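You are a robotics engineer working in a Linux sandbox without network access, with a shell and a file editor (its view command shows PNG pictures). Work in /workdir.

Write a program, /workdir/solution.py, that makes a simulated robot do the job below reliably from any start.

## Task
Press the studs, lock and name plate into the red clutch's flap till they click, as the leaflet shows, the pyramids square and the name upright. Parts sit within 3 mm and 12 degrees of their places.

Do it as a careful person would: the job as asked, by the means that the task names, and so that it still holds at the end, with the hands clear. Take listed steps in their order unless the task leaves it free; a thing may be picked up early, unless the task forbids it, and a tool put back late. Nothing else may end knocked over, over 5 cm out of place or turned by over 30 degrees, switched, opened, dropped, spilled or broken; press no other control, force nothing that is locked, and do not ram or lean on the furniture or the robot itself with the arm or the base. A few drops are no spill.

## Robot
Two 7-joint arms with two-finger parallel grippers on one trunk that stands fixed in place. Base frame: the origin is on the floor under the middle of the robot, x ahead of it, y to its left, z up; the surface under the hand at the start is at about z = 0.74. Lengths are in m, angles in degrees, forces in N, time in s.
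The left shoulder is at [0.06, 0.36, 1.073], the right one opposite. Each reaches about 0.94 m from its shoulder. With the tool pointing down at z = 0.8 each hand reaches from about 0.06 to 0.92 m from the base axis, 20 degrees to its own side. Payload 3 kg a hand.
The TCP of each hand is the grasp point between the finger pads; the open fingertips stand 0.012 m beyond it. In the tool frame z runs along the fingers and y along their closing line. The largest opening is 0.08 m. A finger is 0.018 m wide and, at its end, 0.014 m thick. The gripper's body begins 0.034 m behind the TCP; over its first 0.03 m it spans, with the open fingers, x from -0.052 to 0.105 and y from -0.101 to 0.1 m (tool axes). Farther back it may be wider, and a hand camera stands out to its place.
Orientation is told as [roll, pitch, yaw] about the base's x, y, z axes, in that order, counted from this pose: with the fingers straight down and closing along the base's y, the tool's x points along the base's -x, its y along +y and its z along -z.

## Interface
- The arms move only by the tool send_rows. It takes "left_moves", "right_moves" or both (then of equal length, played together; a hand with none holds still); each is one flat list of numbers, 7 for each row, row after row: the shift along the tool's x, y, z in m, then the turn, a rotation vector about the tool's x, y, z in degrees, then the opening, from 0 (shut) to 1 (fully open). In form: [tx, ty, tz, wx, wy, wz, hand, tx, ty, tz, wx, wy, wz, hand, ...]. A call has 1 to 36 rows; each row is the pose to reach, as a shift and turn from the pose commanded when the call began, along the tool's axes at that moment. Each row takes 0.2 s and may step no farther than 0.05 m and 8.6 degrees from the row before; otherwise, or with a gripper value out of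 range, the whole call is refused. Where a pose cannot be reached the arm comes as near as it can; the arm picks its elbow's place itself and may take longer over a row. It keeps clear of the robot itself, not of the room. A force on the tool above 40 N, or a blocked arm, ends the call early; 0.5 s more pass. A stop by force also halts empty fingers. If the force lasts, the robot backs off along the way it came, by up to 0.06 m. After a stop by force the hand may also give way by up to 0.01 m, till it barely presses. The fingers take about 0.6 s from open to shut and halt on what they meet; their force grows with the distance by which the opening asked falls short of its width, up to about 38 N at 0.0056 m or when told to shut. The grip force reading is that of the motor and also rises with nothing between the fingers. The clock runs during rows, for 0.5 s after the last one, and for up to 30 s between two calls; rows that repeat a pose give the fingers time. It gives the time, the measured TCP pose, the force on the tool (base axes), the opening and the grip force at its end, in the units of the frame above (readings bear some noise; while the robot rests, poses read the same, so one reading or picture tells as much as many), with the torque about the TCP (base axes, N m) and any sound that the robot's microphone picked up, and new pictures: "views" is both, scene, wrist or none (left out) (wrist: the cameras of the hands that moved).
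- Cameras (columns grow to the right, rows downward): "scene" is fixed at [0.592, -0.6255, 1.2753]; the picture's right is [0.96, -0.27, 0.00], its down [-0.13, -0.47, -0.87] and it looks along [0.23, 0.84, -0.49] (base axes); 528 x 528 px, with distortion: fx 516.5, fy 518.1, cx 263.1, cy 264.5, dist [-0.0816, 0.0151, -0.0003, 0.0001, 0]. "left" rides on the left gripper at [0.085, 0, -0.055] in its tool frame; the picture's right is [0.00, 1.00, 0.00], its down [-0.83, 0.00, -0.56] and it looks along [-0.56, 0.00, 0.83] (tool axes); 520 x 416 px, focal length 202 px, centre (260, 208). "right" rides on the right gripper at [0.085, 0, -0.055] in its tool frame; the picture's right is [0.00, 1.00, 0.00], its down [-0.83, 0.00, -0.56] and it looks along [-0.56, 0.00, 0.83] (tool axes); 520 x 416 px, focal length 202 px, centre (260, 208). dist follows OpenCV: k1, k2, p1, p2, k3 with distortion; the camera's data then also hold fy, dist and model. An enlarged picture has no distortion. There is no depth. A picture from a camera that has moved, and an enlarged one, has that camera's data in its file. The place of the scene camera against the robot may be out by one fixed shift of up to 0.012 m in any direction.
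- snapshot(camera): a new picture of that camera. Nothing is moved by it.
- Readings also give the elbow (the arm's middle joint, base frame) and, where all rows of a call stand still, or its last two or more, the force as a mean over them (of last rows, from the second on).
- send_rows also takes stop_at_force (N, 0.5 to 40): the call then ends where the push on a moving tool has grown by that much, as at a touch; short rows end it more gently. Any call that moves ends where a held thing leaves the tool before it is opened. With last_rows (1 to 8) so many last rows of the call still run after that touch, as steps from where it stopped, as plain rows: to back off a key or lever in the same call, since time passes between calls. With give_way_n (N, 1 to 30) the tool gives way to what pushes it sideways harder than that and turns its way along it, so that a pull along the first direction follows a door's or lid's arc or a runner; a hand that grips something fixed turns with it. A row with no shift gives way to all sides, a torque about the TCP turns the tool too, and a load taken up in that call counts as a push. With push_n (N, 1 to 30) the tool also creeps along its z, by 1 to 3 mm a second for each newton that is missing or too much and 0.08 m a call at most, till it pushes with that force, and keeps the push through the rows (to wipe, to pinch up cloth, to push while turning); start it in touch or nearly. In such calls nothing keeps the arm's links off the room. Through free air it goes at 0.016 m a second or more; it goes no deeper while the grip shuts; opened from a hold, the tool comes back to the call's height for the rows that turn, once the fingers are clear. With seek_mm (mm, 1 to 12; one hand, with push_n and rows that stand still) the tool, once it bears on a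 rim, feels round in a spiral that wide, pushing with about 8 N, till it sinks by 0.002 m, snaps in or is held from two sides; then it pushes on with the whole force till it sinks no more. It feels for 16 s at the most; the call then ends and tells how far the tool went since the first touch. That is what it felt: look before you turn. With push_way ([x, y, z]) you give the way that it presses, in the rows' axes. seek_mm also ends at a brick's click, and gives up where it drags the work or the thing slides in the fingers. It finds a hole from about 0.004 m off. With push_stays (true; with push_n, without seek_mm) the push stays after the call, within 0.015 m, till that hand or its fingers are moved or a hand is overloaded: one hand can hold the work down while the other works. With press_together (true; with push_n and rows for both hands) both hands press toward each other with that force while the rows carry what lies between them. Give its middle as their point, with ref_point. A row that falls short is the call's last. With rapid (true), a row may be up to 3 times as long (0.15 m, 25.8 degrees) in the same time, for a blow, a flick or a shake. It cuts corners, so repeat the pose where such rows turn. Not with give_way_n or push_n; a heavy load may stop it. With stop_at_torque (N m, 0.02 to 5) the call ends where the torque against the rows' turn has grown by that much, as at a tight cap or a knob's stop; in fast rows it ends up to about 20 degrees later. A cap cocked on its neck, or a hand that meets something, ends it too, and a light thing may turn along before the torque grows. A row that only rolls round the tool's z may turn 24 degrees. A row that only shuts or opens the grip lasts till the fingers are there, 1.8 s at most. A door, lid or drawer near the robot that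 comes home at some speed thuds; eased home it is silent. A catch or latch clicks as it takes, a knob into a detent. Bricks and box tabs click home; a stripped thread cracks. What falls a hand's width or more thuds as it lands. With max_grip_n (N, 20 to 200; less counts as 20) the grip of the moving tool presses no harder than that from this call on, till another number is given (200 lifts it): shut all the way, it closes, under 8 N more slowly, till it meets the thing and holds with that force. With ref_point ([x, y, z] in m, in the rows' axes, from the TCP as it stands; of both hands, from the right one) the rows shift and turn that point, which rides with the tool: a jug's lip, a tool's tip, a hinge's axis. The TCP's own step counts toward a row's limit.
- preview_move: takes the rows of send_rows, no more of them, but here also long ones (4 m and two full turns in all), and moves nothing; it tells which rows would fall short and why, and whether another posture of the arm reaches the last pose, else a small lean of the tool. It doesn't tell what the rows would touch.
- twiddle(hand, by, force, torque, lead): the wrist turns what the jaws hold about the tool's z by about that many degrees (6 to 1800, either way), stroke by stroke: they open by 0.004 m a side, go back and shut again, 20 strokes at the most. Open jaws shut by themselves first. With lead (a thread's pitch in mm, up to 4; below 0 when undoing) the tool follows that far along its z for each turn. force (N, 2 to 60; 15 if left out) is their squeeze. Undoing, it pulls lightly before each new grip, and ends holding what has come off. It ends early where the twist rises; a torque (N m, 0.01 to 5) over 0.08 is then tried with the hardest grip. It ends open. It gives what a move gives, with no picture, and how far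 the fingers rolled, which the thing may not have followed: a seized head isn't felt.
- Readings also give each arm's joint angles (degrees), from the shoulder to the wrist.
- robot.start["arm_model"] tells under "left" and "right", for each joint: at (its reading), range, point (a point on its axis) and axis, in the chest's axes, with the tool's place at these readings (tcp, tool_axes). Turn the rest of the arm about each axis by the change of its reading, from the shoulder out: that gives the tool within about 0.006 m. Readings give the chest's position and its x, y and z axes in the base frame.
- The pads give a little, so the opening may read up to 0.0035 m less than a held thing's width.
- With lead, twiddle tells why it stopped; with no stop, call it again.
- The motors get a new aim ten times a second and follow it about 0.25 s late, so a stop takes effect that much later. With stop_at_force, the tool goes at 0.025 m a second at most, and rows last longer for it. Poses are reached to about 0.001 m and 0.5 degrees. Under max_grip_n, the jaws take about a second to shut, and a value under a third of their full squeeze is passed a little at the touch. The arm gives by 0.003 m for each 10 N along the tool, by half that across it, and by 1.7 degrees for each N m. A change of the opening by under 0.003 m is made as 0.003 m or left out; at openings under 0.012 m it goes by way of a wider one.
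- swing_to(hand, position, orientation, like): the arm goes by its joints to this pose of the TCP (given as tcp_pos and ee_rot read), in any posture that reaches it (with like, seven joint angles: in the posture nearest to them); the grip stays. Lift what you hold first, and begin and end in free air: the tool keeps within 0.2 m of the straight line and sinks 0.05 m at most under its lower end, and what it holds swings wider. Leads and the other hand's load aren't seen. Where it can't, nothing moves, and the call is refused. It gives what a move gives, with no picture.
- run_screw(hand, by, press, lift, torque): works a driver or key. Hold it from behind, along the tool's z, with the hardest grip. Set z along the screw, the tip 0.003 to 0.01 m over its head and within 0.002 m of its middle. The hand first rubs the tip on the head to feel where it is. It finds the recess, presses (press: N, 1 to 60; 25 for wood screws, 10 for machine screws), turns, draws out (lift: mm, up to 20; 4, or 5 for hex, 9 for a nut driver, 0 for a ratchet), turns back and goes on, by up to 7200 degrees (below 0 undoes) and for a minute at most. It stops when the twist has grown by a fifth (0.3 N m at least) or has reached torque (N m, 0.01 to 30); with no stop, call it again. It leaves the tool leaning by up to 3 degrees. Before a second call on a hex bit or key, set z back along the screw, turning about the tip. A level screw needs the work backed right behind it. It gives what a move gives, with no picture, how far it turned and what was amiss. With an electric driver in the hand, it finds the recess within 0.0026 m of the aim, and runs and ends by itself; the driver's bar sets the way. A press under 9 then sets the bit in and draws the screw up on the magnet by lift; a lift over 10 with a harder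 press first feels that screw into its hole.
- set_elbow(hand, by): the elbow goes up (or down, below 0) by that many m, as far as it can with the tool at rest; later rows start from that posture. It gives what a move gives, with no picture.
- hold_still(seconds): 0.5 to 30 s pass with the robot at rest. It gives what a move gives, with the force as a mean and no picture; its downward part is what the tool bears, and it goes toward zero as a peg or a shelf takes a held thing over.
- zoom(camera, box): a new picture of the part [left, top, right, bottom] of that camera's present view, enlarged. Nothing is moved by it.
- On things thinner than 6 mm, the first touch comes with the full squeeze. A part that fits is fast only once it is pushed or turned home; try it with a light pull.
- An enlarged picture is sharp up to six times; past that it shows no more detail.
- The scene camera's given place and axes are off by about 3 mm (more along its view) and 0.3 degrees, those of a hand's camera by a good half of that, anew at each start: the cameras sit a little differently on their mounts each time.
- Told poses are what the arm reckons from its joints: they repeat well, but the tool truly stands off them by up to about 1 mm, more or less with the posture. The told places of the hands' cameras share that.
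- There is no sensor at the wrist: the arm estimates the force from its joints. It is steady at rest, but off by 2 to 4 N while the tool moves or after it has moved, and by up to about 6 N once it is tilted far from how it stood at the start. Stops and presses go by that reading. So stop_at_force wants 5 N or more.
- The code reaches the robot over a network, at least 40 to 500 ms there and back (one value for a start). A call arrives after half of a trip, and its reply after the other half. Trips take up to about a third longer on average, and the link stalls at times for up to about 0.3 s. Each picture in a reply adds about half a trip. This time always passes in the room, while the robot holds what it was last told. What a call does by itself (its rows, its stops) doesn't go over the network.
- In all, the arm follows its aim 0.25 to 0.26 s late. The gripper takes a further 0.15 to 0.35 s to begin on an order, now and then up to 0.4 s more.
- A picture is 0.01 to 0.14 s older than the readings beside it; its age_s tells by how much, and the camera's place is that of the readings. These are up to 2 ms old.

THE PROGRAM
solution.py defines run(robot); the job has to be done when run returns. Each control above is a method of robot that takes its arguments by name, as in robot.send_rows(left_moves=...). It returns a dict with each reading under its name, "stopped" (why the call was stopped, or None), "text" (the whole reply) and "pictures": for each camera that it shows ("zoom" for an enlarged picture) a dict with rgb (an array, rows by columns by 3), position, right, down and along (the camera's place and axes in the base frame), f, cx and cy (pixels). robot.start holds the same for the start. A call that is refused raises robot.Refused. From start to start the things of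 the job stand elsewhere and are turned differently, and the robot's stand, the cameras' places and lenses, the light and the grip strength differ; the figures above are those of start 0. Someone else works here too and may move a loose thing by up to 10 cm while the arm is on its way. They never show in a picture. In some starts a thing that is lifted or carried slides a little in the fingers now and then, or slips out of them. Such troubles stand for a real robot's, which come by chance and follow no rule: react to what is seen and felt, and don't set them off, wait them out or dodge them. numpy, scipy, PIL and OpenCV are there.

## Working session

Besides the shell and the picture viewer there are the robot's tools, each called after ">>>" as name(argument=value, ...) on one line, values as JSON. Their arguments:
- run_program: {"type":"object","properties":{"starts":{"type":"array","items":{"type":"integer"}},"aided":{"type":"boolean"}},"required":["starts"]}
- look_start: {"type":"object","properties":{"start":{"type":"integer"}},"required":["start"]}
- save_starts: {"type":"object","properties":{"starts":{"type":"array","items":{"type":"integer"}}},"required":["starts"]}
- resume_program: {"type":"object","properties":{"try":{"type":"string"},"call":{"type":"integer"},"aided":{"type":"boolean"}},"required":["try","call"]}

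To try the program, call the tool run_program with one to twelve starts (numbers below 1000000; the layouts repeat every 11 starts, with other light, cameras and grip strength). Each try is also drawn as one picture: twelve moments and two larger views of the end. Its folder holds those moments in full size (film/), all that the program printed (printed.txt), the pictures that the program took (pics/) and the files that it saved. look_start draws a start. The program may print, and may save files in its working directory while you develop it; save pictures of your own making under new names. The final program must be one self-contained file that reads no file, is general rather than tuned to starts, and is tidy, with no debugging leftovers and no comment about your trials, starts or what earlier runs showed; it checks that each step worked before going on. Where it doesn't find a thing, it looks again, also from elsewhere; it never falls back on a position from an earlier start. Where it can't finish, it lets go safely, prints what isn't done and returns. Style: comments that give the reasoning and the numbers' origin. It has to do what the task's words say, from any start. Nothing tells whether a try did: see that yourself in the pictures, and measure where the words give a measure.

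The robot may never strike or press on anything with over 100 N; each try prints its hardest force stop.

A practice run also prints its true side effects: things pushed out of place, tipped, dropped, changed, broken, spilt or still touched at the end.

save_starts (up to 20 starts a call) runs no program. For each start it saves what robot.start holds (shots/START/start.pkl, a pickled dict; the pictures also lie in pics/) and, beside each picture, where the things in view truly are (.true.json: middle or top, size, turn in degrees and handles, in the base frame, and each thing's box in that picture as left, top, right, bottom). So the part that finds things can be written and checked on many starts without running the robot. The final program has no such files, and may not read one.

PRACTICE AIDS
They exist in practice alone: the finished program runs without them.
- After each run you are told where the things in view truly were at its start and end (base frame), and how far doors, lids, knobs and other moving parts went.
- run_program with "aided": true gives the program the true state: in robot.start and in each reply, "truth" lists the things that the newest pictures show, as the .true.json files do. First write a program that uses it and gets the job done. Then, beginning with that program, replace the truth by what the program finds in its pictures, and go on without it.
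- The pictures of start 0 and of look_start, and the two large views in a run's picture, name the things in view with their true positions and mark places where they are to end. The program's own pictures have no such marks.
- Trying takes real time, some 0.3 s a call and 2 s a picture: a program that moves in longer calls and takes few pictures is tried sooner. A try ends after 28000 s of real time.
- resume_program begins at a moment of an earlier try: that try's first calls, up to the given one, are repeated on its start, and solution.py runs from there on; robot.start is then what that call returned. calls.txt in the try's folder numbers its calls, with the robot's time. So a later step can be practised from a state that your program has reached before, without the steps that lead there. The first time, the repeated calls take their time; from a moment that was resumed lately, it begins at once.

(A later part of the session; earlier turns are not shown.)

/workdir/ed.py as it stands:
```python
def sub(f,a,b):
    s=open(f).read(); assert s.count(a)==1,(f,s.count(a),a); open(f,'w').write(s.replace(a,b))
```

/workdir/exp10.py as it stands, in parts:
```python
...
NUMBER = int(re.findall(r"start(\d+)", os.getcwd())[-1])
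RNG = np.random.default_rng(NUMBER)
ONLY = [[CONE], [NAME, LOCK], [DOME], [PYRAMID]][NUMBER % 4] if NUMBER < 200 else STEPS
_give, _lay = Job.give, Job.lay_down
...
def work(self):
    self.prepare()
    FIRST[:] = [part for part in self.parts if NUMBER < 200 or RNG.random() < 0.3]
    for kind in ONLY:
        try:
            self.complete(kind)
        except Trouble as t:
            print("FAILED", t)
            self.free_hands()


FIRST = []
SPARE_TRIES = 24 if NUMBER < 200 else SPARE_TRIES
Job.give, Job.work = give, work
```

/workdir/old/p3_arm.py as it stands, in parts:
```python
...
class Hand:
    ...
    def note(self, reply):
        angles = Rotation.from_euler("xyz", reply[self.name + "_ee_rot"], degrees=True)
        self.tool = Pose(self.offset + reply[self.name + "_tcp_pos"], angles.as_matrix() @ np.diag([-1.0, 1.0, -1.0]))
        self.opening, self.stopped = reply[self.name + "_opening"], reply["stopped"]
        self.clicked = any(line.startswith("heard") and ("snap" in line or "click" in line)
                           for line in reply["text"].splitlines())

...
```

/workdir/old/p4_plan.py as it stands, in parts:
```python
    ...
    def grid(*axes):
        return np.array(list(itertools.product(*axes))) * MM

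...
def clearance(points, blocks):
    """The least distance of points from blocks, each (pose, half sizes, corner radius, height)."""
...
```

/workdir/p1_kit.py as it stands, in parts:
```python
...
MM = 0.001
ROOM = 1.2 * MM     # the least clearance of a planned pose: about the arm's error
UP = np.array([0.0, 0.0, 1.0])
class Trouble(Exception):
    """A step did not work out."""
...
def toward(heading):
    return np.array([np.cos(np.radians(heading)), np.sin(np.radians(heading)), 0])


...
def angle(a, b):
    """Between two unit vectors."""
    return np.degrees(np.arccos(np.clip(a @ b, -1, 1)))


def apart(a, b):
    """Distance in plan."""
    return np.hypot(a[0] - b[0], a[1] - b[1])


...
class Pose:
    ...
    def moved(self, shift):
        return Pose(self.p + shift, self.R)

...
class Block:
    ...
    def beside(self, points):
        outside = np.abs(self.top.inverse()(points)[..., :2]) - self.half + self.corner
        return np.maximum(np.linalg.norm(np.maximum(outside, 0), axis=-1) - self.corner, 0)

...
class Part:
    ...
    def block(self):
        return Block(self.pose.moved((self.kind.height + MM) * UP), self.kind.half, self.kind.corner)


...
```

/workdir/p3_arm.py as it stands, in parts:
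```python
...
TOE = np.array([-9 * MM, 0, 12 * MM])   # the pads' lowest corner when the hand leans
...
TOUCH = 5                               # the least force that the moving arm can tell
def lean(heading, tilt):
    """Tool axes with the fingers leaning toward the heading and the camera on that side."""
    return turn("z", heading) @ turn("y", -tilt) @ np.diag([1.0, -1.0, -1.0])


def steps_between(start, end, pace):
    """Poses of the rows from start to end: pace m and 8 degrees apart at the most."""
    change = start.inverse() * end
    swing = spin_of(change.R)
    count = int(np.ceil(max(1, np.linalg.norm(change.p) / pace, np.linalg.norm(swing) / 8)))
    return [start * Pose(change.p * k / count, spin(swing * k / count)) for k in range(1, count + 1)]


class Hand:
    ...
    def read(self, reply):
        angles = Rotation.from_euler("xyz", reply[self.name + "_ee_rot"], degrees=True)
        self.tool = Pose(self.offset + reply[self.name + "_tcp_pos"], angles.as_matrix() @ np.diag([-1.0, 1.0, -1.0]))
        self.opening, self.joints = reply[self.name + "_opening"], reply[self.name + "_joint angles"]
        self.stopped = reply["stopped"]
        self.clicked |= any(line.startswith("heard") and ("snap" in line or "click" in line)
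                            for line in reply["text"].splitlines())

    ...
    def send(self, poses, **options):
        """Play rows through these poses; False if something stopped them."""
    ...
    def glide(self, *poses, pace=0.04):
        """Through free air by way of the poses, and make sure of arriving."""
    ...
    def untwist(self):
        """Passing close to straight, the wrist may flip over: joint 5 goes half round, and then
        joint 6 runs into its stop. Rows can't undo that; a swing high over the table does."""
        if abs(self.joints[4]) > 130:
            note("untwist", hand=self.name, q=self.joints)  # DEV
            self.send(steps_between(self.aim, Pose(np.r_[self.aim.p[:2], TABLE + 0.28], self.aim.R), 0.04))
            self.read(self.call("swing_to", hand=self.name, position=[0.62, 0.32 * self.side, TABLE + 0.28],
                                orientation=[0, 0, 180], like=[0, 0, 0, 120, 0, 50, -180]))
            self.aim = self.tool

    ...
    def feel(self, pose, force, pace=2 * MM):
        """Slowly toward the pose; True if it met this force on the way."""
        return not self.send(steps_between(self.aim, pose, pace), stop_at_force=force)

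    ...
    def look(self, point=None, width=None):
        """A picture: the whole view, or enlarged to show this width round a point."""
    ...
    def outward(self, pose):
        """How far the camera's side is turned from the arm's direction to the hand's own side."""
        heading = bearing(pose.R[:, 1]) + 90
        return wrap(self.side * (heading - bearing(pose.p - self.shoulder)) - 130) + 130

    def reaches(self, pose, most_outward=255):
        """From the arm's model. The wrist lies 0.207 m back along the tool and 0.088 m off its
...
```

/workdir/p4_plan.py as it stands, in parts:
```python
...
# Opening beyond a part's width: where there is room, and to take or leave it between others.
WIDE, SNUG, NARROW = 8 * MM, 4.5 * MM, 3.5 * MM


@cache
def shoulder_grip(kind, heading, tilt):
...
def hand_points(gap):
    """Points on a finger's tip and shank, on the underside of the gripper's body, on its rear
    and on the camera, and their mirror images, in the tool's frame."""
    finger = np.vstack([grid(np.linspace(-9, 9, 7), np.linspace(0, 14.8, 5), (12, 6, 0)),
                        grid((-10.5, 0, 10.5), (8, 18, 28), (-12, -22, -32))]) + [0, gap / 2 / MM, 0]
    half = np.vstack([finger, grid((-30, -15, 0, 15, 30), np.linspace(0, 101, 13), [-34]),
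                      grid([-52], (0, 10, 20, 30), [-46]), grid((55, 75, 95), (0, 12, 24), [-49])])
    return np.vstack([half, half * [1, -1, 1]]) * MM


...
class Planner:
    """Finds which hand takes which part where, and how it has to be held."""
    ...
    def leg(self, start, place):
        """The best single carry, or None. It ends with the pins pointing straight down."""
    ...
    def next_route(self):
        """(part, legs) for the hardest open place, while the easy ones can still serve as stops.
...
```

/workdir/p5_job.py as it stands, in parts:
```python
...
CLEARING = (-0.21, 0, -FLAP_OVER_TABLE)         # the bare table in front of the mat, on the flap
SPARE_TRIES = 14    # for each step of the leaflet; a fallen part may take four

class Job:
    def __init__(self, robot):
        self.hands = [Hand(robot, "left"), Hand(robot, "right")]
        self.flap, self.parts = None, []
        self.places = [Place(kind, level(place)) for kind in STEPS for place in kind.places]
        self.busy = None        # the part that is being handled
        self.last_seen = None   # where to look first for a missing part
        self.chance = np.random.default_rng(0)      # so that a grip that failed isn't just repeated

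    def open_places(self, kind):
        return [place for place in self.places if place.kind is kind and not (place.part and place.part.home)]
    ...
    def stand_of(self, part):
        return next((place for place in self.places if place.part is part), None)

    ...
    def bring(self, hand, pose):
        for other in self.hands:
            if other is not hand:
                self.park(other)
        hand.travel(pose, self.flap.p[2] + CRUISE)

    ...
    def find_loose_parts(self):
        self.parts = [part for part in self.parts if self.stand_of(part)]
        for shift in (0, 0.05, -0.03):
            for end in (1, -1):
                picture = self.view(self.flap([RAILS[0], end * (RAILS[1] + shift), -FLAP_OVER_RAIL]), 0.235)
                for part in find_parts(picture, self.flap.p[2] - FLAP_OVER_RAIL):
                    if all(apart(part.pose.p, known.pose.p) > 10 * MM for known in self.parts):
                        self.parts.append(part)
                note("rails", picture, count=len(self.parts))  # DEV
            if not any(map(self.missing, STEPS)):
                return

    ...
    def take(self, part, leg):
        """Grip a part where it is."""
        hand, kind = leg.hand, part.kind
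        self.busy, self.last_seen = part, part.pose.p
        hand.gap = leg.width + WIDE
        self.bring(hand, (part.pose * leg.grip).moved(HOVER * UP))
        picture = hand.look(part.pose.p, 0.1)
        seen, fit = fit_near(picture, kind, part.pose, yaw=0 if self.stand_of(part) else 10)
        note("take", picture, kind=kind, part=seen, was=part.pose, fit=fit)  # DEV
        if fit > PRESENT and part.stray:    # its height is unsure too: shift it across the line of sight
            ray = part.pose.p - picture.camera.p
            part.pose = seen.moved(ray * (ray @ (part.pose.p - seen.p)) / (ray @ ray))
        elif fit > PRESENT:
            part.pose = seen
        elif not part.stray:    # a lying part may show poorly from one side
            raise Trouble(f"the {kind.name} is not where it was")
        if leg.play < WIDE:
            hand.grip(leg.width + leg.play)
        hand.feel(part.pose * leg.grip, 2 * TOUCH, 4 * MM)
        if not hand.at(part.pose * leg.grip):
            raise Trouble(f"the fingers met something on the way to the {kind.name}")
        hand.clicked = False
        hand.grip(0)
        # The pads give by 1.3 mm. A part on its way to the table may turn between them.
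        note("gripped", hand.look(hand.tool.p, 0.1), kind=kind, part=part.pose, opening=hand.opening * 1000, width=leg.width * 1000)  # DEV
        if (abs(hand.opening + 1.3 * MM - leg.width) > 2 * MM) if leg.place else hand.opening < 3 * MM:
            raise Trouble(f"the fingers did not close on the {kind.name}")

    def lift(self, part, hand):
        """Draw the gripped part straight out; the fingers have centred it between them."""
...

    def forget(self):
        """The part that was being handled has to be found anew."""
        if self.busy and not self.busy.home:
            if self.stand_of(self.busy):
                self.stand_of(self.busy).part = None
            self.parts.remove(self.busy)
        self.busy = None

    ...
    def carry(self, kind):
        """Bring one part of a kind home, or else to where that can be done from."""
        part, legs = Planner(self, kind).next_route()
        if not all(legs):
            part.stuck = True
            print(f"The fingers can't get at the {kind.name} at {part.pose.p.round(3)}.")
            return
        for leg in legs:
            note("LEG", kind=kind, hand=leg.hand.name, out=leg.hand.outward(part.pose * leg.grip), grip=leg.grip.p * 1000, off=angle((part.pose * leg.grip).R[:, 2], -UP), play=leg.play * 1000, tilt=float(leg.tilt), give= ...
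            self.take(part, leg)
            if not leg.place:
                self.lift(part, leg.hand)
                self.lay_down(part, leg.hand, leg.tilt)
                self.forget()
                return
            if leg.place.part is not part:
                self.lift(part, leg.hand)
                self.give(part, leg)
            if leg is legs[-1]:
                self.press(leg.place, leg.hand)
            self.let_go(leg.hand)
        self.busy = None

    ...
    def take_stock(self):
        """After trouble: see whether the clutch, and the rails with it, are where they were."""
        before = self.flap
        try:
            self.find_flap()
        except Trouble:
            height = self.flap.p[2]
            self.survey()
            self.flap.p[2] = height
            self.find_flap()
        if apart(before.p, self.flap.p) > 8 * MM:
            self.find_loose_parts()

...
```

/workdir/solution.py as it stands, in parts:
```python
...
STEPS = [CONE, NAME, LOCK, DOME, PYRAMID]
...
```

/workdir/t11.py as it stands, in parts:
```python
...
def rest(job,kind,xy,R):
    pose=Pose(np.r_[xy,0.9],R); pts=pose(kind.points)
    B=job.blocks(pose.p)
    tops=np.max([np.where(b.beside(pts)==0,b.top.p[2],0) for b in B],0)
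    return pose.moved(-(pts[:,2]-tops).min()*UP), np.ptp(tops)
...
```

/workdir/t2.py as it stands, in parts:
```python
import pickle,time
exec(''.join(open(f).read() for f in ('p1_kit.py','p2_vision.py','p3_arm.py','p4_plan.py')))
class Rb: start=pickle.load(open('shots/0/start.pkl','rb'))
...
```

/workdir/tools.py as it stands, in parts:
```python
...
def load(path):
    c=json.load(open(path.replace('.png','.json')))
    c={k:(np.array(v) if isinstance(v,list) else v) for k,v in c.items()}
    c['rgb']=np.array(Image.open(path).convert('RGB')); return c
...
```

```bash
cd /workdir && python3 - <<'E'
from ed import sub
sub('p3_arm.py','''        """Passing close to straight, the wrist may flip over: joint 5 goes half round, and then
        joint 6 runs into its stop. Rows can't undo that; a swing high over the table does."""
        if abs(self.joints[4]) > 130:''','''        """Passing close to straight, the wrist may flip over: joint 5 goes half round while joint 6
        heads for its stop at -33 degrees. Rows can't undo that; a swing high over the table does."""
        if abs(self.joints[4]) - 2 * self.joints[5] > 140:''')

sub('p4_plan.py','''    """Points on a finger's tip and shank, on the underside of the gripper's body, on its rear
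    and on the camera, and their mirror images, in the tool's frame."""
    finger = np.vstack([grid(np.linspace(-9, 9, 7), np.linspace(0, 14.8, 5), (12, 6, 0)),
                        grid((-10.5, 0, 10.5), (8, 18, 28), (-12, -22, -32))]) + [0, gap / 2 / MM, 0]
''','''    """Points on a finger's tip and shank and on the way it closes along, on the underside of the
    gripper's body, on its rear and on the camera, and their mirror images, in the tool's frame."""
    finger = np.vstack([grid(np.linspace(-9, 9, 7), np.linspace(0, 14.8, 5), (12, 6, 0)),
                        grid((-10.5, 0, 10.5), (8, 18, 28), (-12, -22, -32)),
                        grid((-9, 0, 9), np.linspace(-gap / 2 / MM, 0, 5), [12])]) + [0, gap / 2 / MM, 0]
''')
s=open('p4_plan.py').read()
s=s.rstrip('\n')+'''

    def drag(self, part):
        """(hand, tool pose, shift) to draw a hemmed-in part toward the most open ground, with
        the shut fingers on its highest point; None if they can't even get there."""
        points, blocks = part.pose(part.kind.points), self.job.blocks(part.pose.p)
        top, stages = points[points[:, 2].argmax()], np.linspace(0, 1, 6)
        walls = [block for block in blocks if block.top.p[2] > points[:, 2].min() + 4 * MM]

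        def openness(shift):
            return sum(min([DRAG] + [wall.beside(points + stage * shift).min() for wall in walls]) for stage in stages)

        tips = sorted(itertools.product(range(0, 360, 15), (0, 10, 20, 30), (0, -6, 6), (0, -10, 10)),
                      key=lambda tip: tip[1] + abs(tip[2]) + abs(tip[3]))
        for shift in sorted((DRAG * toward(way) for way in range(0, 360, 20)), key=openness)[:-4:-1]:
            for (heading, tilt, x, y), hand in itertools.product(tips, self.job.hands):
                R = lean(heading, tilt)
                tool = Pose(top - R @ [x * MM, y * MM, TOE[2]], R)
                if hand.reaches(tool, 200) and hand.reaches(tool.moved(shift), 200):
                    swept = tool(hand_points(0)) + stages[:, None, None] * shift - MM * UP
                    if clearance(swept, blocks) > ROOM:
                        return hand, tool, shift
        return None


'''
s=s.replace('''WIDE, SNUG, NARROW = 8 * MM, 4.5 * MM, 3.5 * MM
''','''WIDE, SNUG, NARROW = 8 * MM, 4.5 * MM, 3.5 * MM
# Drawn this far from a wall, a part has room for a finger behind it.
DRAG = 25 * MM
''')
open('p4_plan.py','w').write(s)

sub('p5_job.py','''SPARE_TRIES = 14    # for each step of the leaflet; a fallen part may take four''','''SPARE_TRIES = 20    # for each step of the leaflet; a fallen part may take six''')
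sub('p5_job.py','''        self.last_seen = None   # where to look first for a missing part
''','''        self.last_seen = None   # where to look first for a missing part
        self.anchor = None      # where the flap was when the rails were last looked at
        self.misses = 0         # grips that have failed in a row
''')
sub('p5_job.py','''        self.parts = [part for part in self.parts if self.stand_of(part)]
        for shift''','''        self.parts, self.anchor = [part for part in self.parts if self.stand_of(part)], self.flap.p.copy()
        for shift''')
sub('p5_job.py','''        self.busy, self.last_seen = part, part.pose.p
        hand.gap = leg.width + WIDE''','''        self.busy, self.last_seen, self.misses = part, part.pose.p, self.misses + 1
        hand.gap = leg.width + WIDE''')
sub('p5_job.py','''            raise Trouble(f"the fingers did not close on the {kind.name}")
''','''            raise Trouble(f"the fingers did not close on the {kind.name}")
        self.misses = 0
''')
sub('p5_job.py','''    def forget(self):''','''    def drag(self, part, hand, tool, shift):
        """After the touch, 2 mm more press with about 5 N, and can't sink far if the part escapes."""
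        self.busy, self.last_seen, self.misses = part, part.pose.p + shift, 0
        hand.gap = MM
        self.bring(hand, tool.moved(10 * MM * UP))
        if hand.feel(tool.moved(-4 * MM * UP), TOUCH):
            note("drag", hand.look(hand.tool.p, 0.1), at=(hand.tool.p - tool.p) * 1000, shift=shift * 1000, hand=hand.name, off=angle(tool.R[:, 2], -UP))  # DEV
            pressed = hand.aim.moved(-2 * MM * UP)
            hand.send([pressed] + steps_between(pressed, pressed.moved(shift), 3 * MM), stop_at_force=4 * TOUCH)
            note("dragged", hand.look(hand.tool.p, 0.1), at=(hand.tool.p - tool.p) * 1000, stopped=bool(hand.stopped), force=True)  # DEV
        hand.glide(hand.aim.moved(12 * MM * UP), pace=6 * MM)
        self.forget()

    def forget(self):''')
sub('p5_job.py','''        part, legs = Planner(self, kind).next_route()
        if not all(legs):
''','''        planner = Planner(self, kind)
        part, legs = planner.next_route()
        if part.stray and (self.misses > 1 or not all(legs)) and (way := planner.drag(part)):
            self.drag(part, *way)
            return
        if not all(legs):
''')
sub('p5_job.py','''        """After trouble: see whether the clutch, and the rails with it, are where they were."""
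        before = self.flap
        try:''','''        """After trouble: see whether the clutch, and the rails with it, are where they were.
        The clutch alone has 3 mm of play between its corner blocks."""
        try:''')
sub('p5_job.py','''        if apart(before.p, self.flap.p) > 8 * MM:''','''        if apart(self.anchor, self.flap.p) > 3 * MM:''')
E
cat t11.py; cat t10.py | head -60
```

```text
exec(open('t10.py').read().split("if __name__")[0])
from multiprocessing import Pool
REST={CONE:(0,45,90,124),DOME:(0,43,90,162,180),PYRAMID:(0,43,90,137),NAME:(0,40,90,180),LOCK:(0,27,90,180)}
def rest(job,kind,xy,R):
    pose=Pose(np.r_[xy,0.9],R); pts=pose(kind.points)
    B=job.blocks(pose.p)
    tops=np.max([np.where(b.beside(pts)==0,b.top.p[2],0) for b in B],0)
    return pose.moved(-(pts[:,2]-tops).min()*UP), np.ptp(tops)
def one(seed):
    rng=np.random.default_rng(seed); yc=rng.choice([.122,.022,-.028]); job=world(yc)
    n=rng.integers(13); seq=[k for k in STEPS for _ in k.places]
    for k in seq[:n]: step(job,k)
    kind=seq[n]; part,legs=Planner(job,kind).next_route(); job.parts.remove(part)
    while True:
        f=rng.choice([0,0,0,.3,.6,1]); xy=(part.pose.p*(1-f)+f*job.flap(legs[0].place.on_flap.p))[:2]+rng.normal(size=2)*0.018
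        if seed>=1000: xy=job.flap([rng.uniform(-.06,.07),np.sign(part.pose.p[1]-yc)*rng.uniform(.105,.14),0])[:2]
        T=rng.choice(REST[kind]); yaw=rng.uniform(0,360) if len(kind.pins)==1 else rng.normal()*25
        pose,uneven=rest(job,kind,xy,turn('z',yaw)@turn('y',T*rng.choice([-1,1])))
        if uneven==0 and pose.p[2]<0.803 and all(apart(p.pose.p,xy)>0.017+p.kind.half[1]/2 for p in job.parts): break
    out=f"{seed} yc {yc} {kind.name:12s} at {(pose.p-job.flap.p)*1000} tilt {T} yaw {wrap(yaw):.0f}:"; t=time.time()
    for i in range(6):
        p=Part(kind,pose,stray=True); job.parts.append(p)
        _,legs=Planner(job,kind).next_route()
        if not legs[0]: out+=" STUCK"; break
        l=legs[0]; tool=pose*l.grip
        if l.place: out+=f" -> {l.hand.name[0]} out {l.hand.outward(tool):.0f} off {angle(tool.R[:,2],-UP):.0f} legs {len(legs)} OK"; break
        job.parts.remove(p); spot=job.flap(CLEARING)
        R=lean(bearing(spot-l.hand.shoulder)+70*l.hand.side,l.tilt)@l.grip.R.T
        t2=angle(R[:,2],UP); 
        out+=f" [{l.hand.name[0]} out {l.hand.outward(tool):.0f} {np.degrees(np.arcsin(-tool.R[2,0]))*-1:.0f}>{l.tilt:.0f} roll {np.degrees(np.arcsin(tool.R[2,1])):.0f} x,d {(l.grip.inverse()(CORE)[::2]*[1000,-1000]+[0,12])} left {t2:.0f} c{l.cost:.1f}]"
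        new=min(REST[kind],key=lambda r:abs(r-t2)-(15 if r==REST[kind][1] else 0))
        ax=np.cross(UP,R[:,2]); ax/=np.linalg.norm(ax)+1e-9
        R=spin(ax*(new-t2))@R
        if kind is PYRAMID and new: R=turn('z',bearing(R[:,2]))@turn('y',new)
        pose,_=rest(job,kind,spot[:2],R)
    else: out+=" LOOP"
    return out+f" ({time.time()-t:.0f}s)"
if __name__=='__main__':
    for o in Pool(2).map(one,range(int(sys.argv[1]),int(sys.argv[2]))): print(o)
import re,pickle,time,sys
exec("\n".join(l for f in ('p1_kit','p2_vision','p3_arm','p4_plan','p5_job') for l in open(f+'.py').read().split("\n") if not l.endswith('# DEV')))
np.set_printoptions(precision=1,suppress=True,linewidth=200)
class R0: start=pickle.load(open('shots/0/start.pkl','rb'))
def world(yc):
    job=Job(R0); job.flap=level([.795,yc,.7908]); z=.7643
    job.parts=[Part(PYRAMID,level([.771,yc+y,z])) for y in (.166,.212,.258,.304)]+[Part(DOME,level([.771,yc-y,z])) for y in (.166,.212,.258,.304)]
    job.parts+=[Part(CONE,level([.851,yc+y,z])) for y in (.179,.225,.271)]+[Part(LOCK,level([.851,yc-.189,z])),Part(NAME,level([.851,yc-.275,z]))]
    return job
def step(job,kind,show=False):
    t=time.time(); part,legs=Planner(job,kind).next_route()
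    if show: print(f"{kind.name:12s} {time.time()-t:.1f}s",part.pose.p*1000,[(l.hand.name,l.tilt,round(bearing(l.grip.R[:,0])),l.heading,l.place and (l.place.on_flap.p[:2]*1000).tolist(),round(float(l.cost),1)) for l in legs])
    place=legs[-1].place; place.part=part; part.home=True; part.pose=job.flap*place.on_flap; part.stray=False
if __name__=='__main__':
    for yc in (.122,.022,-.028):
        job=world(yc); print(yc)
        for kind in STEPS:
            for _ in kind.places: step(job,kind,True)
```

```bash
cd /workdir && python3 - <<'E'
from ed import sub
sub('t11.py','''        if not legs[0]: out+=" STUCK"; break
''','''        if not legs[0] or (i==0 and len(sys.argv)>3):
            t1=time.time(); w=Planner(job,kind).drag(p)
            if not w: out+=" STUCK"; break
            out+=f" DRAG {w[0].name[0]} off {angle(w[1].R[:,2],-UP):.0f} out {w[0].outward(w[1]):.0f} by {w[2]*1000} {time.time()-t1:.1f}s"; job.parts.remove(p)
            pose,_=rest(job,kind,(pose.p+w[2])[:2],pose.R); continue
''')
E
timeout 560 python3 t11.py 1000 1030 x | cut -c1-220; python3 t10.py | grep -c None
```

```text
1000 yc 0.122 dome stud    at [   8.7 -111.7  -28.1] tilt 162 yaw 101: DRAG r off 20 out -19 by [  4.3 -24.6   0. ] 0.1s [r out 124 -22>52 roll -0 x,d [-2.8  4. ] left 89 c11.2] [l out 4 0>46 roll -0 x,d [-6.   4.5] left
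1001 yc -0.028 dome stud    at [ -42.8 -139.4  -31.6] tilt 90 yaw 91: DRAG r off 0 out 16 by [-23.5  -8.6   0. ] 0.0s [r out 106 20>-26 roll 0 x,d [-0.1  4.2] left 44 c3.7] -> l out 180 off 20 legs 1 OK (1s)
1002 yc 0.022 turn lock    at [ -16.2 -124.4  -33.3] tilt 27 yaw 25: DRAG r off 0 out 110 by [ 19.2 -16.1   0. ] 0.0s [r out -27 20>16 roll 0 x,d [5.4 2.8] left 31 c8.3] -> l out -21 off 7 legs 1 OK (1s)
1003 yc 0.122 cone stud    at [ 37.8 130.3 -34.1] tilt 45 yaw 123: DRAG l off 0 out 7 by [-19.2  16.1   0. ] 0.0s -> l out 129 off 22 legs 1 OK (0s)
1004 yc -0.028 cone stud    at [ 20.7 134.3 -33. ] tilt 0 yaw 45: DRAG l off 0 out 19 by [-4.3 24.6  0. ] 0.0s -> l out 2 off 23 legs 1 OK (1s)
1005 yc 0.022 cone stud    at [ 48.5 139.2 -30.4] tilt 124 yaw 58: DRAG l off 10 out 14 by [-25.   0.   0.] 0.0s [l out 74 -0>52 roll -0 x,d [-3.   4.5] left 72 c8.3] -> r out -1 off 19 legs 1 OK (1s)
1006 yc 0.022 turn lock    at [  52.2 -132.   -33.3] tilt 27 yaw 30: DRAG r off 10 out 18 by [-23.5  -8.6   0. ] 0.0s [r out 73 10>10 roll -0 x,d [0.  4.5] left 27 c10.6] -> r out 165 off 7 legs 1 OK (2s)
1007 yc 0.122 cone stud    at [ 16.5 136.3 -30.4] tilt 124 yaw 162: DRAG l off 0 out 8 by [ 4.3 24.6  0. ] 0.0s [l out 166 -11>52 roll 0 x,d [-3.   4.5] left 61 c7.7] -> l out 69 off 19 legs 1 OK (2s)
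1008 yc 0.022 cone stud    at [ 67.8 134.5 -30.4] tilt 124 yaw 144: DRAG l off 20 out 14 by [25.  0.  0.] 0.0s [l out 139 -32>48 roll -0 x,d [1. 3.] left 47 c9.1] -> r out -22 off 22 legs 1 OK (1s)
1009 yc -0.028 cone stud    at [ 47.4 126.3 -34.1] tilt 45 yaw -158: DRAG l off 10 out -12 by [-19.2  16.1   0. ] 0.0s [l out 43 10>8 roll -0 x,d [-6.   4.5] left 47 c3.4] -> r out 1 off 22 legs 1 OK (4s)
1010 yc -0.028 cone stud    at [ 50.3 131.1 -32.1] tilt 90 yaw 147: DRAG l off 10 out -12 by [-23.5   8.6   0. ] 0.0s [l out -17 10>52 roll 0 x,d [3.  4.5] left 48 c6.1] -> r out -3 off 19 legs 1 OK (2s)
1011 yc 0.122 name plate   at [  68.9 -136.3  -34. ] tilt 180 yaw 19: STUCK (1s)
1012 yc -0.028 name plate   at [   4.2 -128.3  -34. ] tilt 180 yaw -39: DRAG r off 0 out 15 by [ 19.2 -16.1   0. ] 0.0s [r out 64 0>52 roll -0 x,d [-6.   1.6] left 128 c16.3] [r out 249 41>-6 roll -9 x,d [-4.6  2.8] left
1013 yc 0.122 pyramid stud at [ 17.4 112.8 -30.1] tilt 137 yaw -103: DRAG l off 0 out 99 by [-4.3 24.6  0. ] 0.1s [l out 83 10>-32 roll 0 x,d [3.  4.5] left 95 c9.8] [l out 250 -11>32 roll 0 x,d [-3.   4.4] left 47 c3.3]
1014 yc 0.022 dome stud    at [   6.5 -113.2  -31.6] tilt 90 yaw -56: DRAG r off 0 out 110 by [  4.3 -24.6   0. ] 0.0s [r out 253 0>46 roll 0 x,d [-0.   4.5] left 44 c4.9] -> l out -2 off 20 legs 1 OK (4s)
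1015 yc 0.022 turn lock    at [ -41.3 -133.7  -27.1] tilt 90 yaw -14: DRAG r off 0 out 21 by [-12.5 -21.7   0. ] 0.0s [r out 214 -11>48 roll 0 x,d [0.1 4. ] left 31 c6.9] -> l out -1 off 7 legs 1 OK (3s)
1016 yc 0.022 cone stud    at [ -6.1 121.9 -34.1] tilt 45 yaw -23: DRAG l off 0 out 76 by [19.2 16.1  0. ] 0.0s -> l out 172 off 16 legs 1 OK (3s)
1017 yc -0.028 pyramid stud at [-20.7 136.2 -33. ] tilt 0 yaw 118: DRAG l off 0 out 19 by [23.5 -8.6  0. ] 0.0s [l out 139 -11>36 roll 0 x,d [-3.   4.5] left 47 c4.2] -> l out 251 off 20 legs 1 OK (1s)
1018 yc -0.028 dome stud    at [   8.7 -128.7  -31.6] tilt 90 yaw 104: DRAG r off 0 out -30 by [ 12.5 -21.7   0. ] 0.0s [r out 89 10>-32 roll 0 x,d [3.  4.5] left 48 c4.0] -> l out 178 off 20 legs 1 OK (1s)
1019 yc 0.022 cone stud    at [-32.4 129.7 -34.1] tilt 45 yaw 97: DRAG l off 0 out 16 by [-23.5   8.6   0. ] 0.0s -> l out 112 off 16 legs 1 OK (1s)
1020 yc -0.028 dome stud    at [ -48.5 -120.2  -34. ] tilt 43 yaw 176: DRAG r off 0 out 122 by [-12.5 -21.7   0. ] 0.0s -> r out 200 off 20 legs 1 OK (7s)
1021 yc 0.122 turn lock    at [ -37.3 -138.3  -33. ] tilt 0 yaw -19: DRAG l off 0 out 28 by [-23.5  -8.6   0. ] 0.0s [r out 136 -11>-12 roll 0 x,d [-0.   4.5] left 1 c10.7] -> l out 87 off 20 legs 1 OK (2s)
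1022 yc -0.028 cone stud    at [  6.8 131.  -30.4] tilt 124 yaw -76: DRAG l off 0 out 79 by [12.5 21.7  0. ] 0.0s [l out 122 0>-32 roll -0 x,d [-0.   4.5] left 92 c9.6] [l out 72 52>10 roll -0 x,d [-3.8  3.9] left 48 c3.
1023 yc 0.122 turn lock    at [  38.6 -133.8  -33.3] tilt 27 yaw 12: DRAG l off 20 out 25 by [-19.2 -16.1   0. ] 0.0s [r out -11 10>14 roll 0 x,d [3.  4.5] left 31 c8.9] -> l out 153 off 7 legs 1 OK (4s)
1024 yc 0.022 turn lock    at [  34.4 -132.9  -27.1] tilt 90 yaw -26: DRAG r off 10 out 19 by [-19.2 -16.1   0. ] 0.0s [r out 52 0>52 roll 0 x,d [-6.   4.5] left 39 c8.4] -> l out 3 off 8 legs 1 OK (1s)
1025 yc -0.028 pyramid stud at [-25.1 127.5 -32. ] tilt 90 yaw -125: DRAG l off 0 out 20 by [25.  0.  0.] 0.0s [l out 74 0>42 roll 0 x,d [-6.   4.5] left 48 c6.6] -> l out 68 off 20 legs 1 OK (1s)
1026 yc 0.022 cone stud    at [ 14.1 122.2 -32.1] tilt 90 yaw 156: DRAG l off 0 out 91 by [ 4.3 24.6  0. ] 0.0s [l out 169 -11>32 roll 0 x,d [-2.9  3.9] left 47 c3.4] -> r out -2 off 19 legs 1 OK (3s)
1027 yc 0.022 cone stud    at [ 57.8 139.7 -32.1] tilt 90 yaw 129: DRAG l off 20 out 14 by [23.5 -8.6  0. ] 0.0s [l out 144 -22>20 roll 0 x,d [-2.2  2.5] left 48 c4.4] -> r out -1 off 22 legs 1 OK (1s)
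1028 yc 0.022 pyramid stud at [ 48.9 121.6 -34.1] tilt 43 yaw -5: DRAG l off 10 out -30 by [-12.5  21.7   0. ] 0.1s [l out 49 10>12 roll 0 x,d [-6.   4.5] left 45 c13.4] -> r out 218 off 20 legs 1 OK (4s)
1029 yc 0.022 pyramid stud at [-12.1 122.2 -30.1] tilt 137 yaw -167: DRAG l off 0 out 92 by [23.5  8.6  0. ] 0.0s [l out 70 0>52 roll 0 x,d [-6.   4.5] left 93 c20.4] [l out 42 -11>32 roll -0 x,d [-3.   4.4] left 47 c2.6
0
```

```bash
cd /workdir && python3 - <<'E'
from ed import sub
sub('exp10.py','''[NUMBER % 4] if NUMBER < 200 else STEPS''','''[NUMBER % 4] if not 200 <= NUMBER < 300 else STEPS''')
sub('exp10.py','''        if f:
''','''        if NUMBER >= 300:
            end = np.sign(part.pose.p[1] - self.flap.p[1])
            spot = self.flap([RNG.uniform(-0.045, 0.03), end * (0.102 + part.kind.half[1]), 0.008])
            low = Pose(spot - hand.aim.R @ hand.load.p, hand.aim.R)
            hand.glide(low.moved(0.02 * UP), low)
            self.misses = 2
        elif f:
''')
sub('exp10.py','''if NUMBER < 200 or RNG.random() < 0.3]''','''if not 200 <= NUMBER < 300 or RNG.random() < 0.3]''')
sub('exp10.py','''SPARE_TRIES = 24 if NUMBER < 200 else SPARE_TRIES''','''SPARE_TRIES = SPARE_TRIES if 200 <= NUMBER < 300 else 30''')
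E
cat p[1-9]_*.py devtail.py exp10.py > solution.py && python3 -m py_compile solution.py
```

```text
(no output)
```

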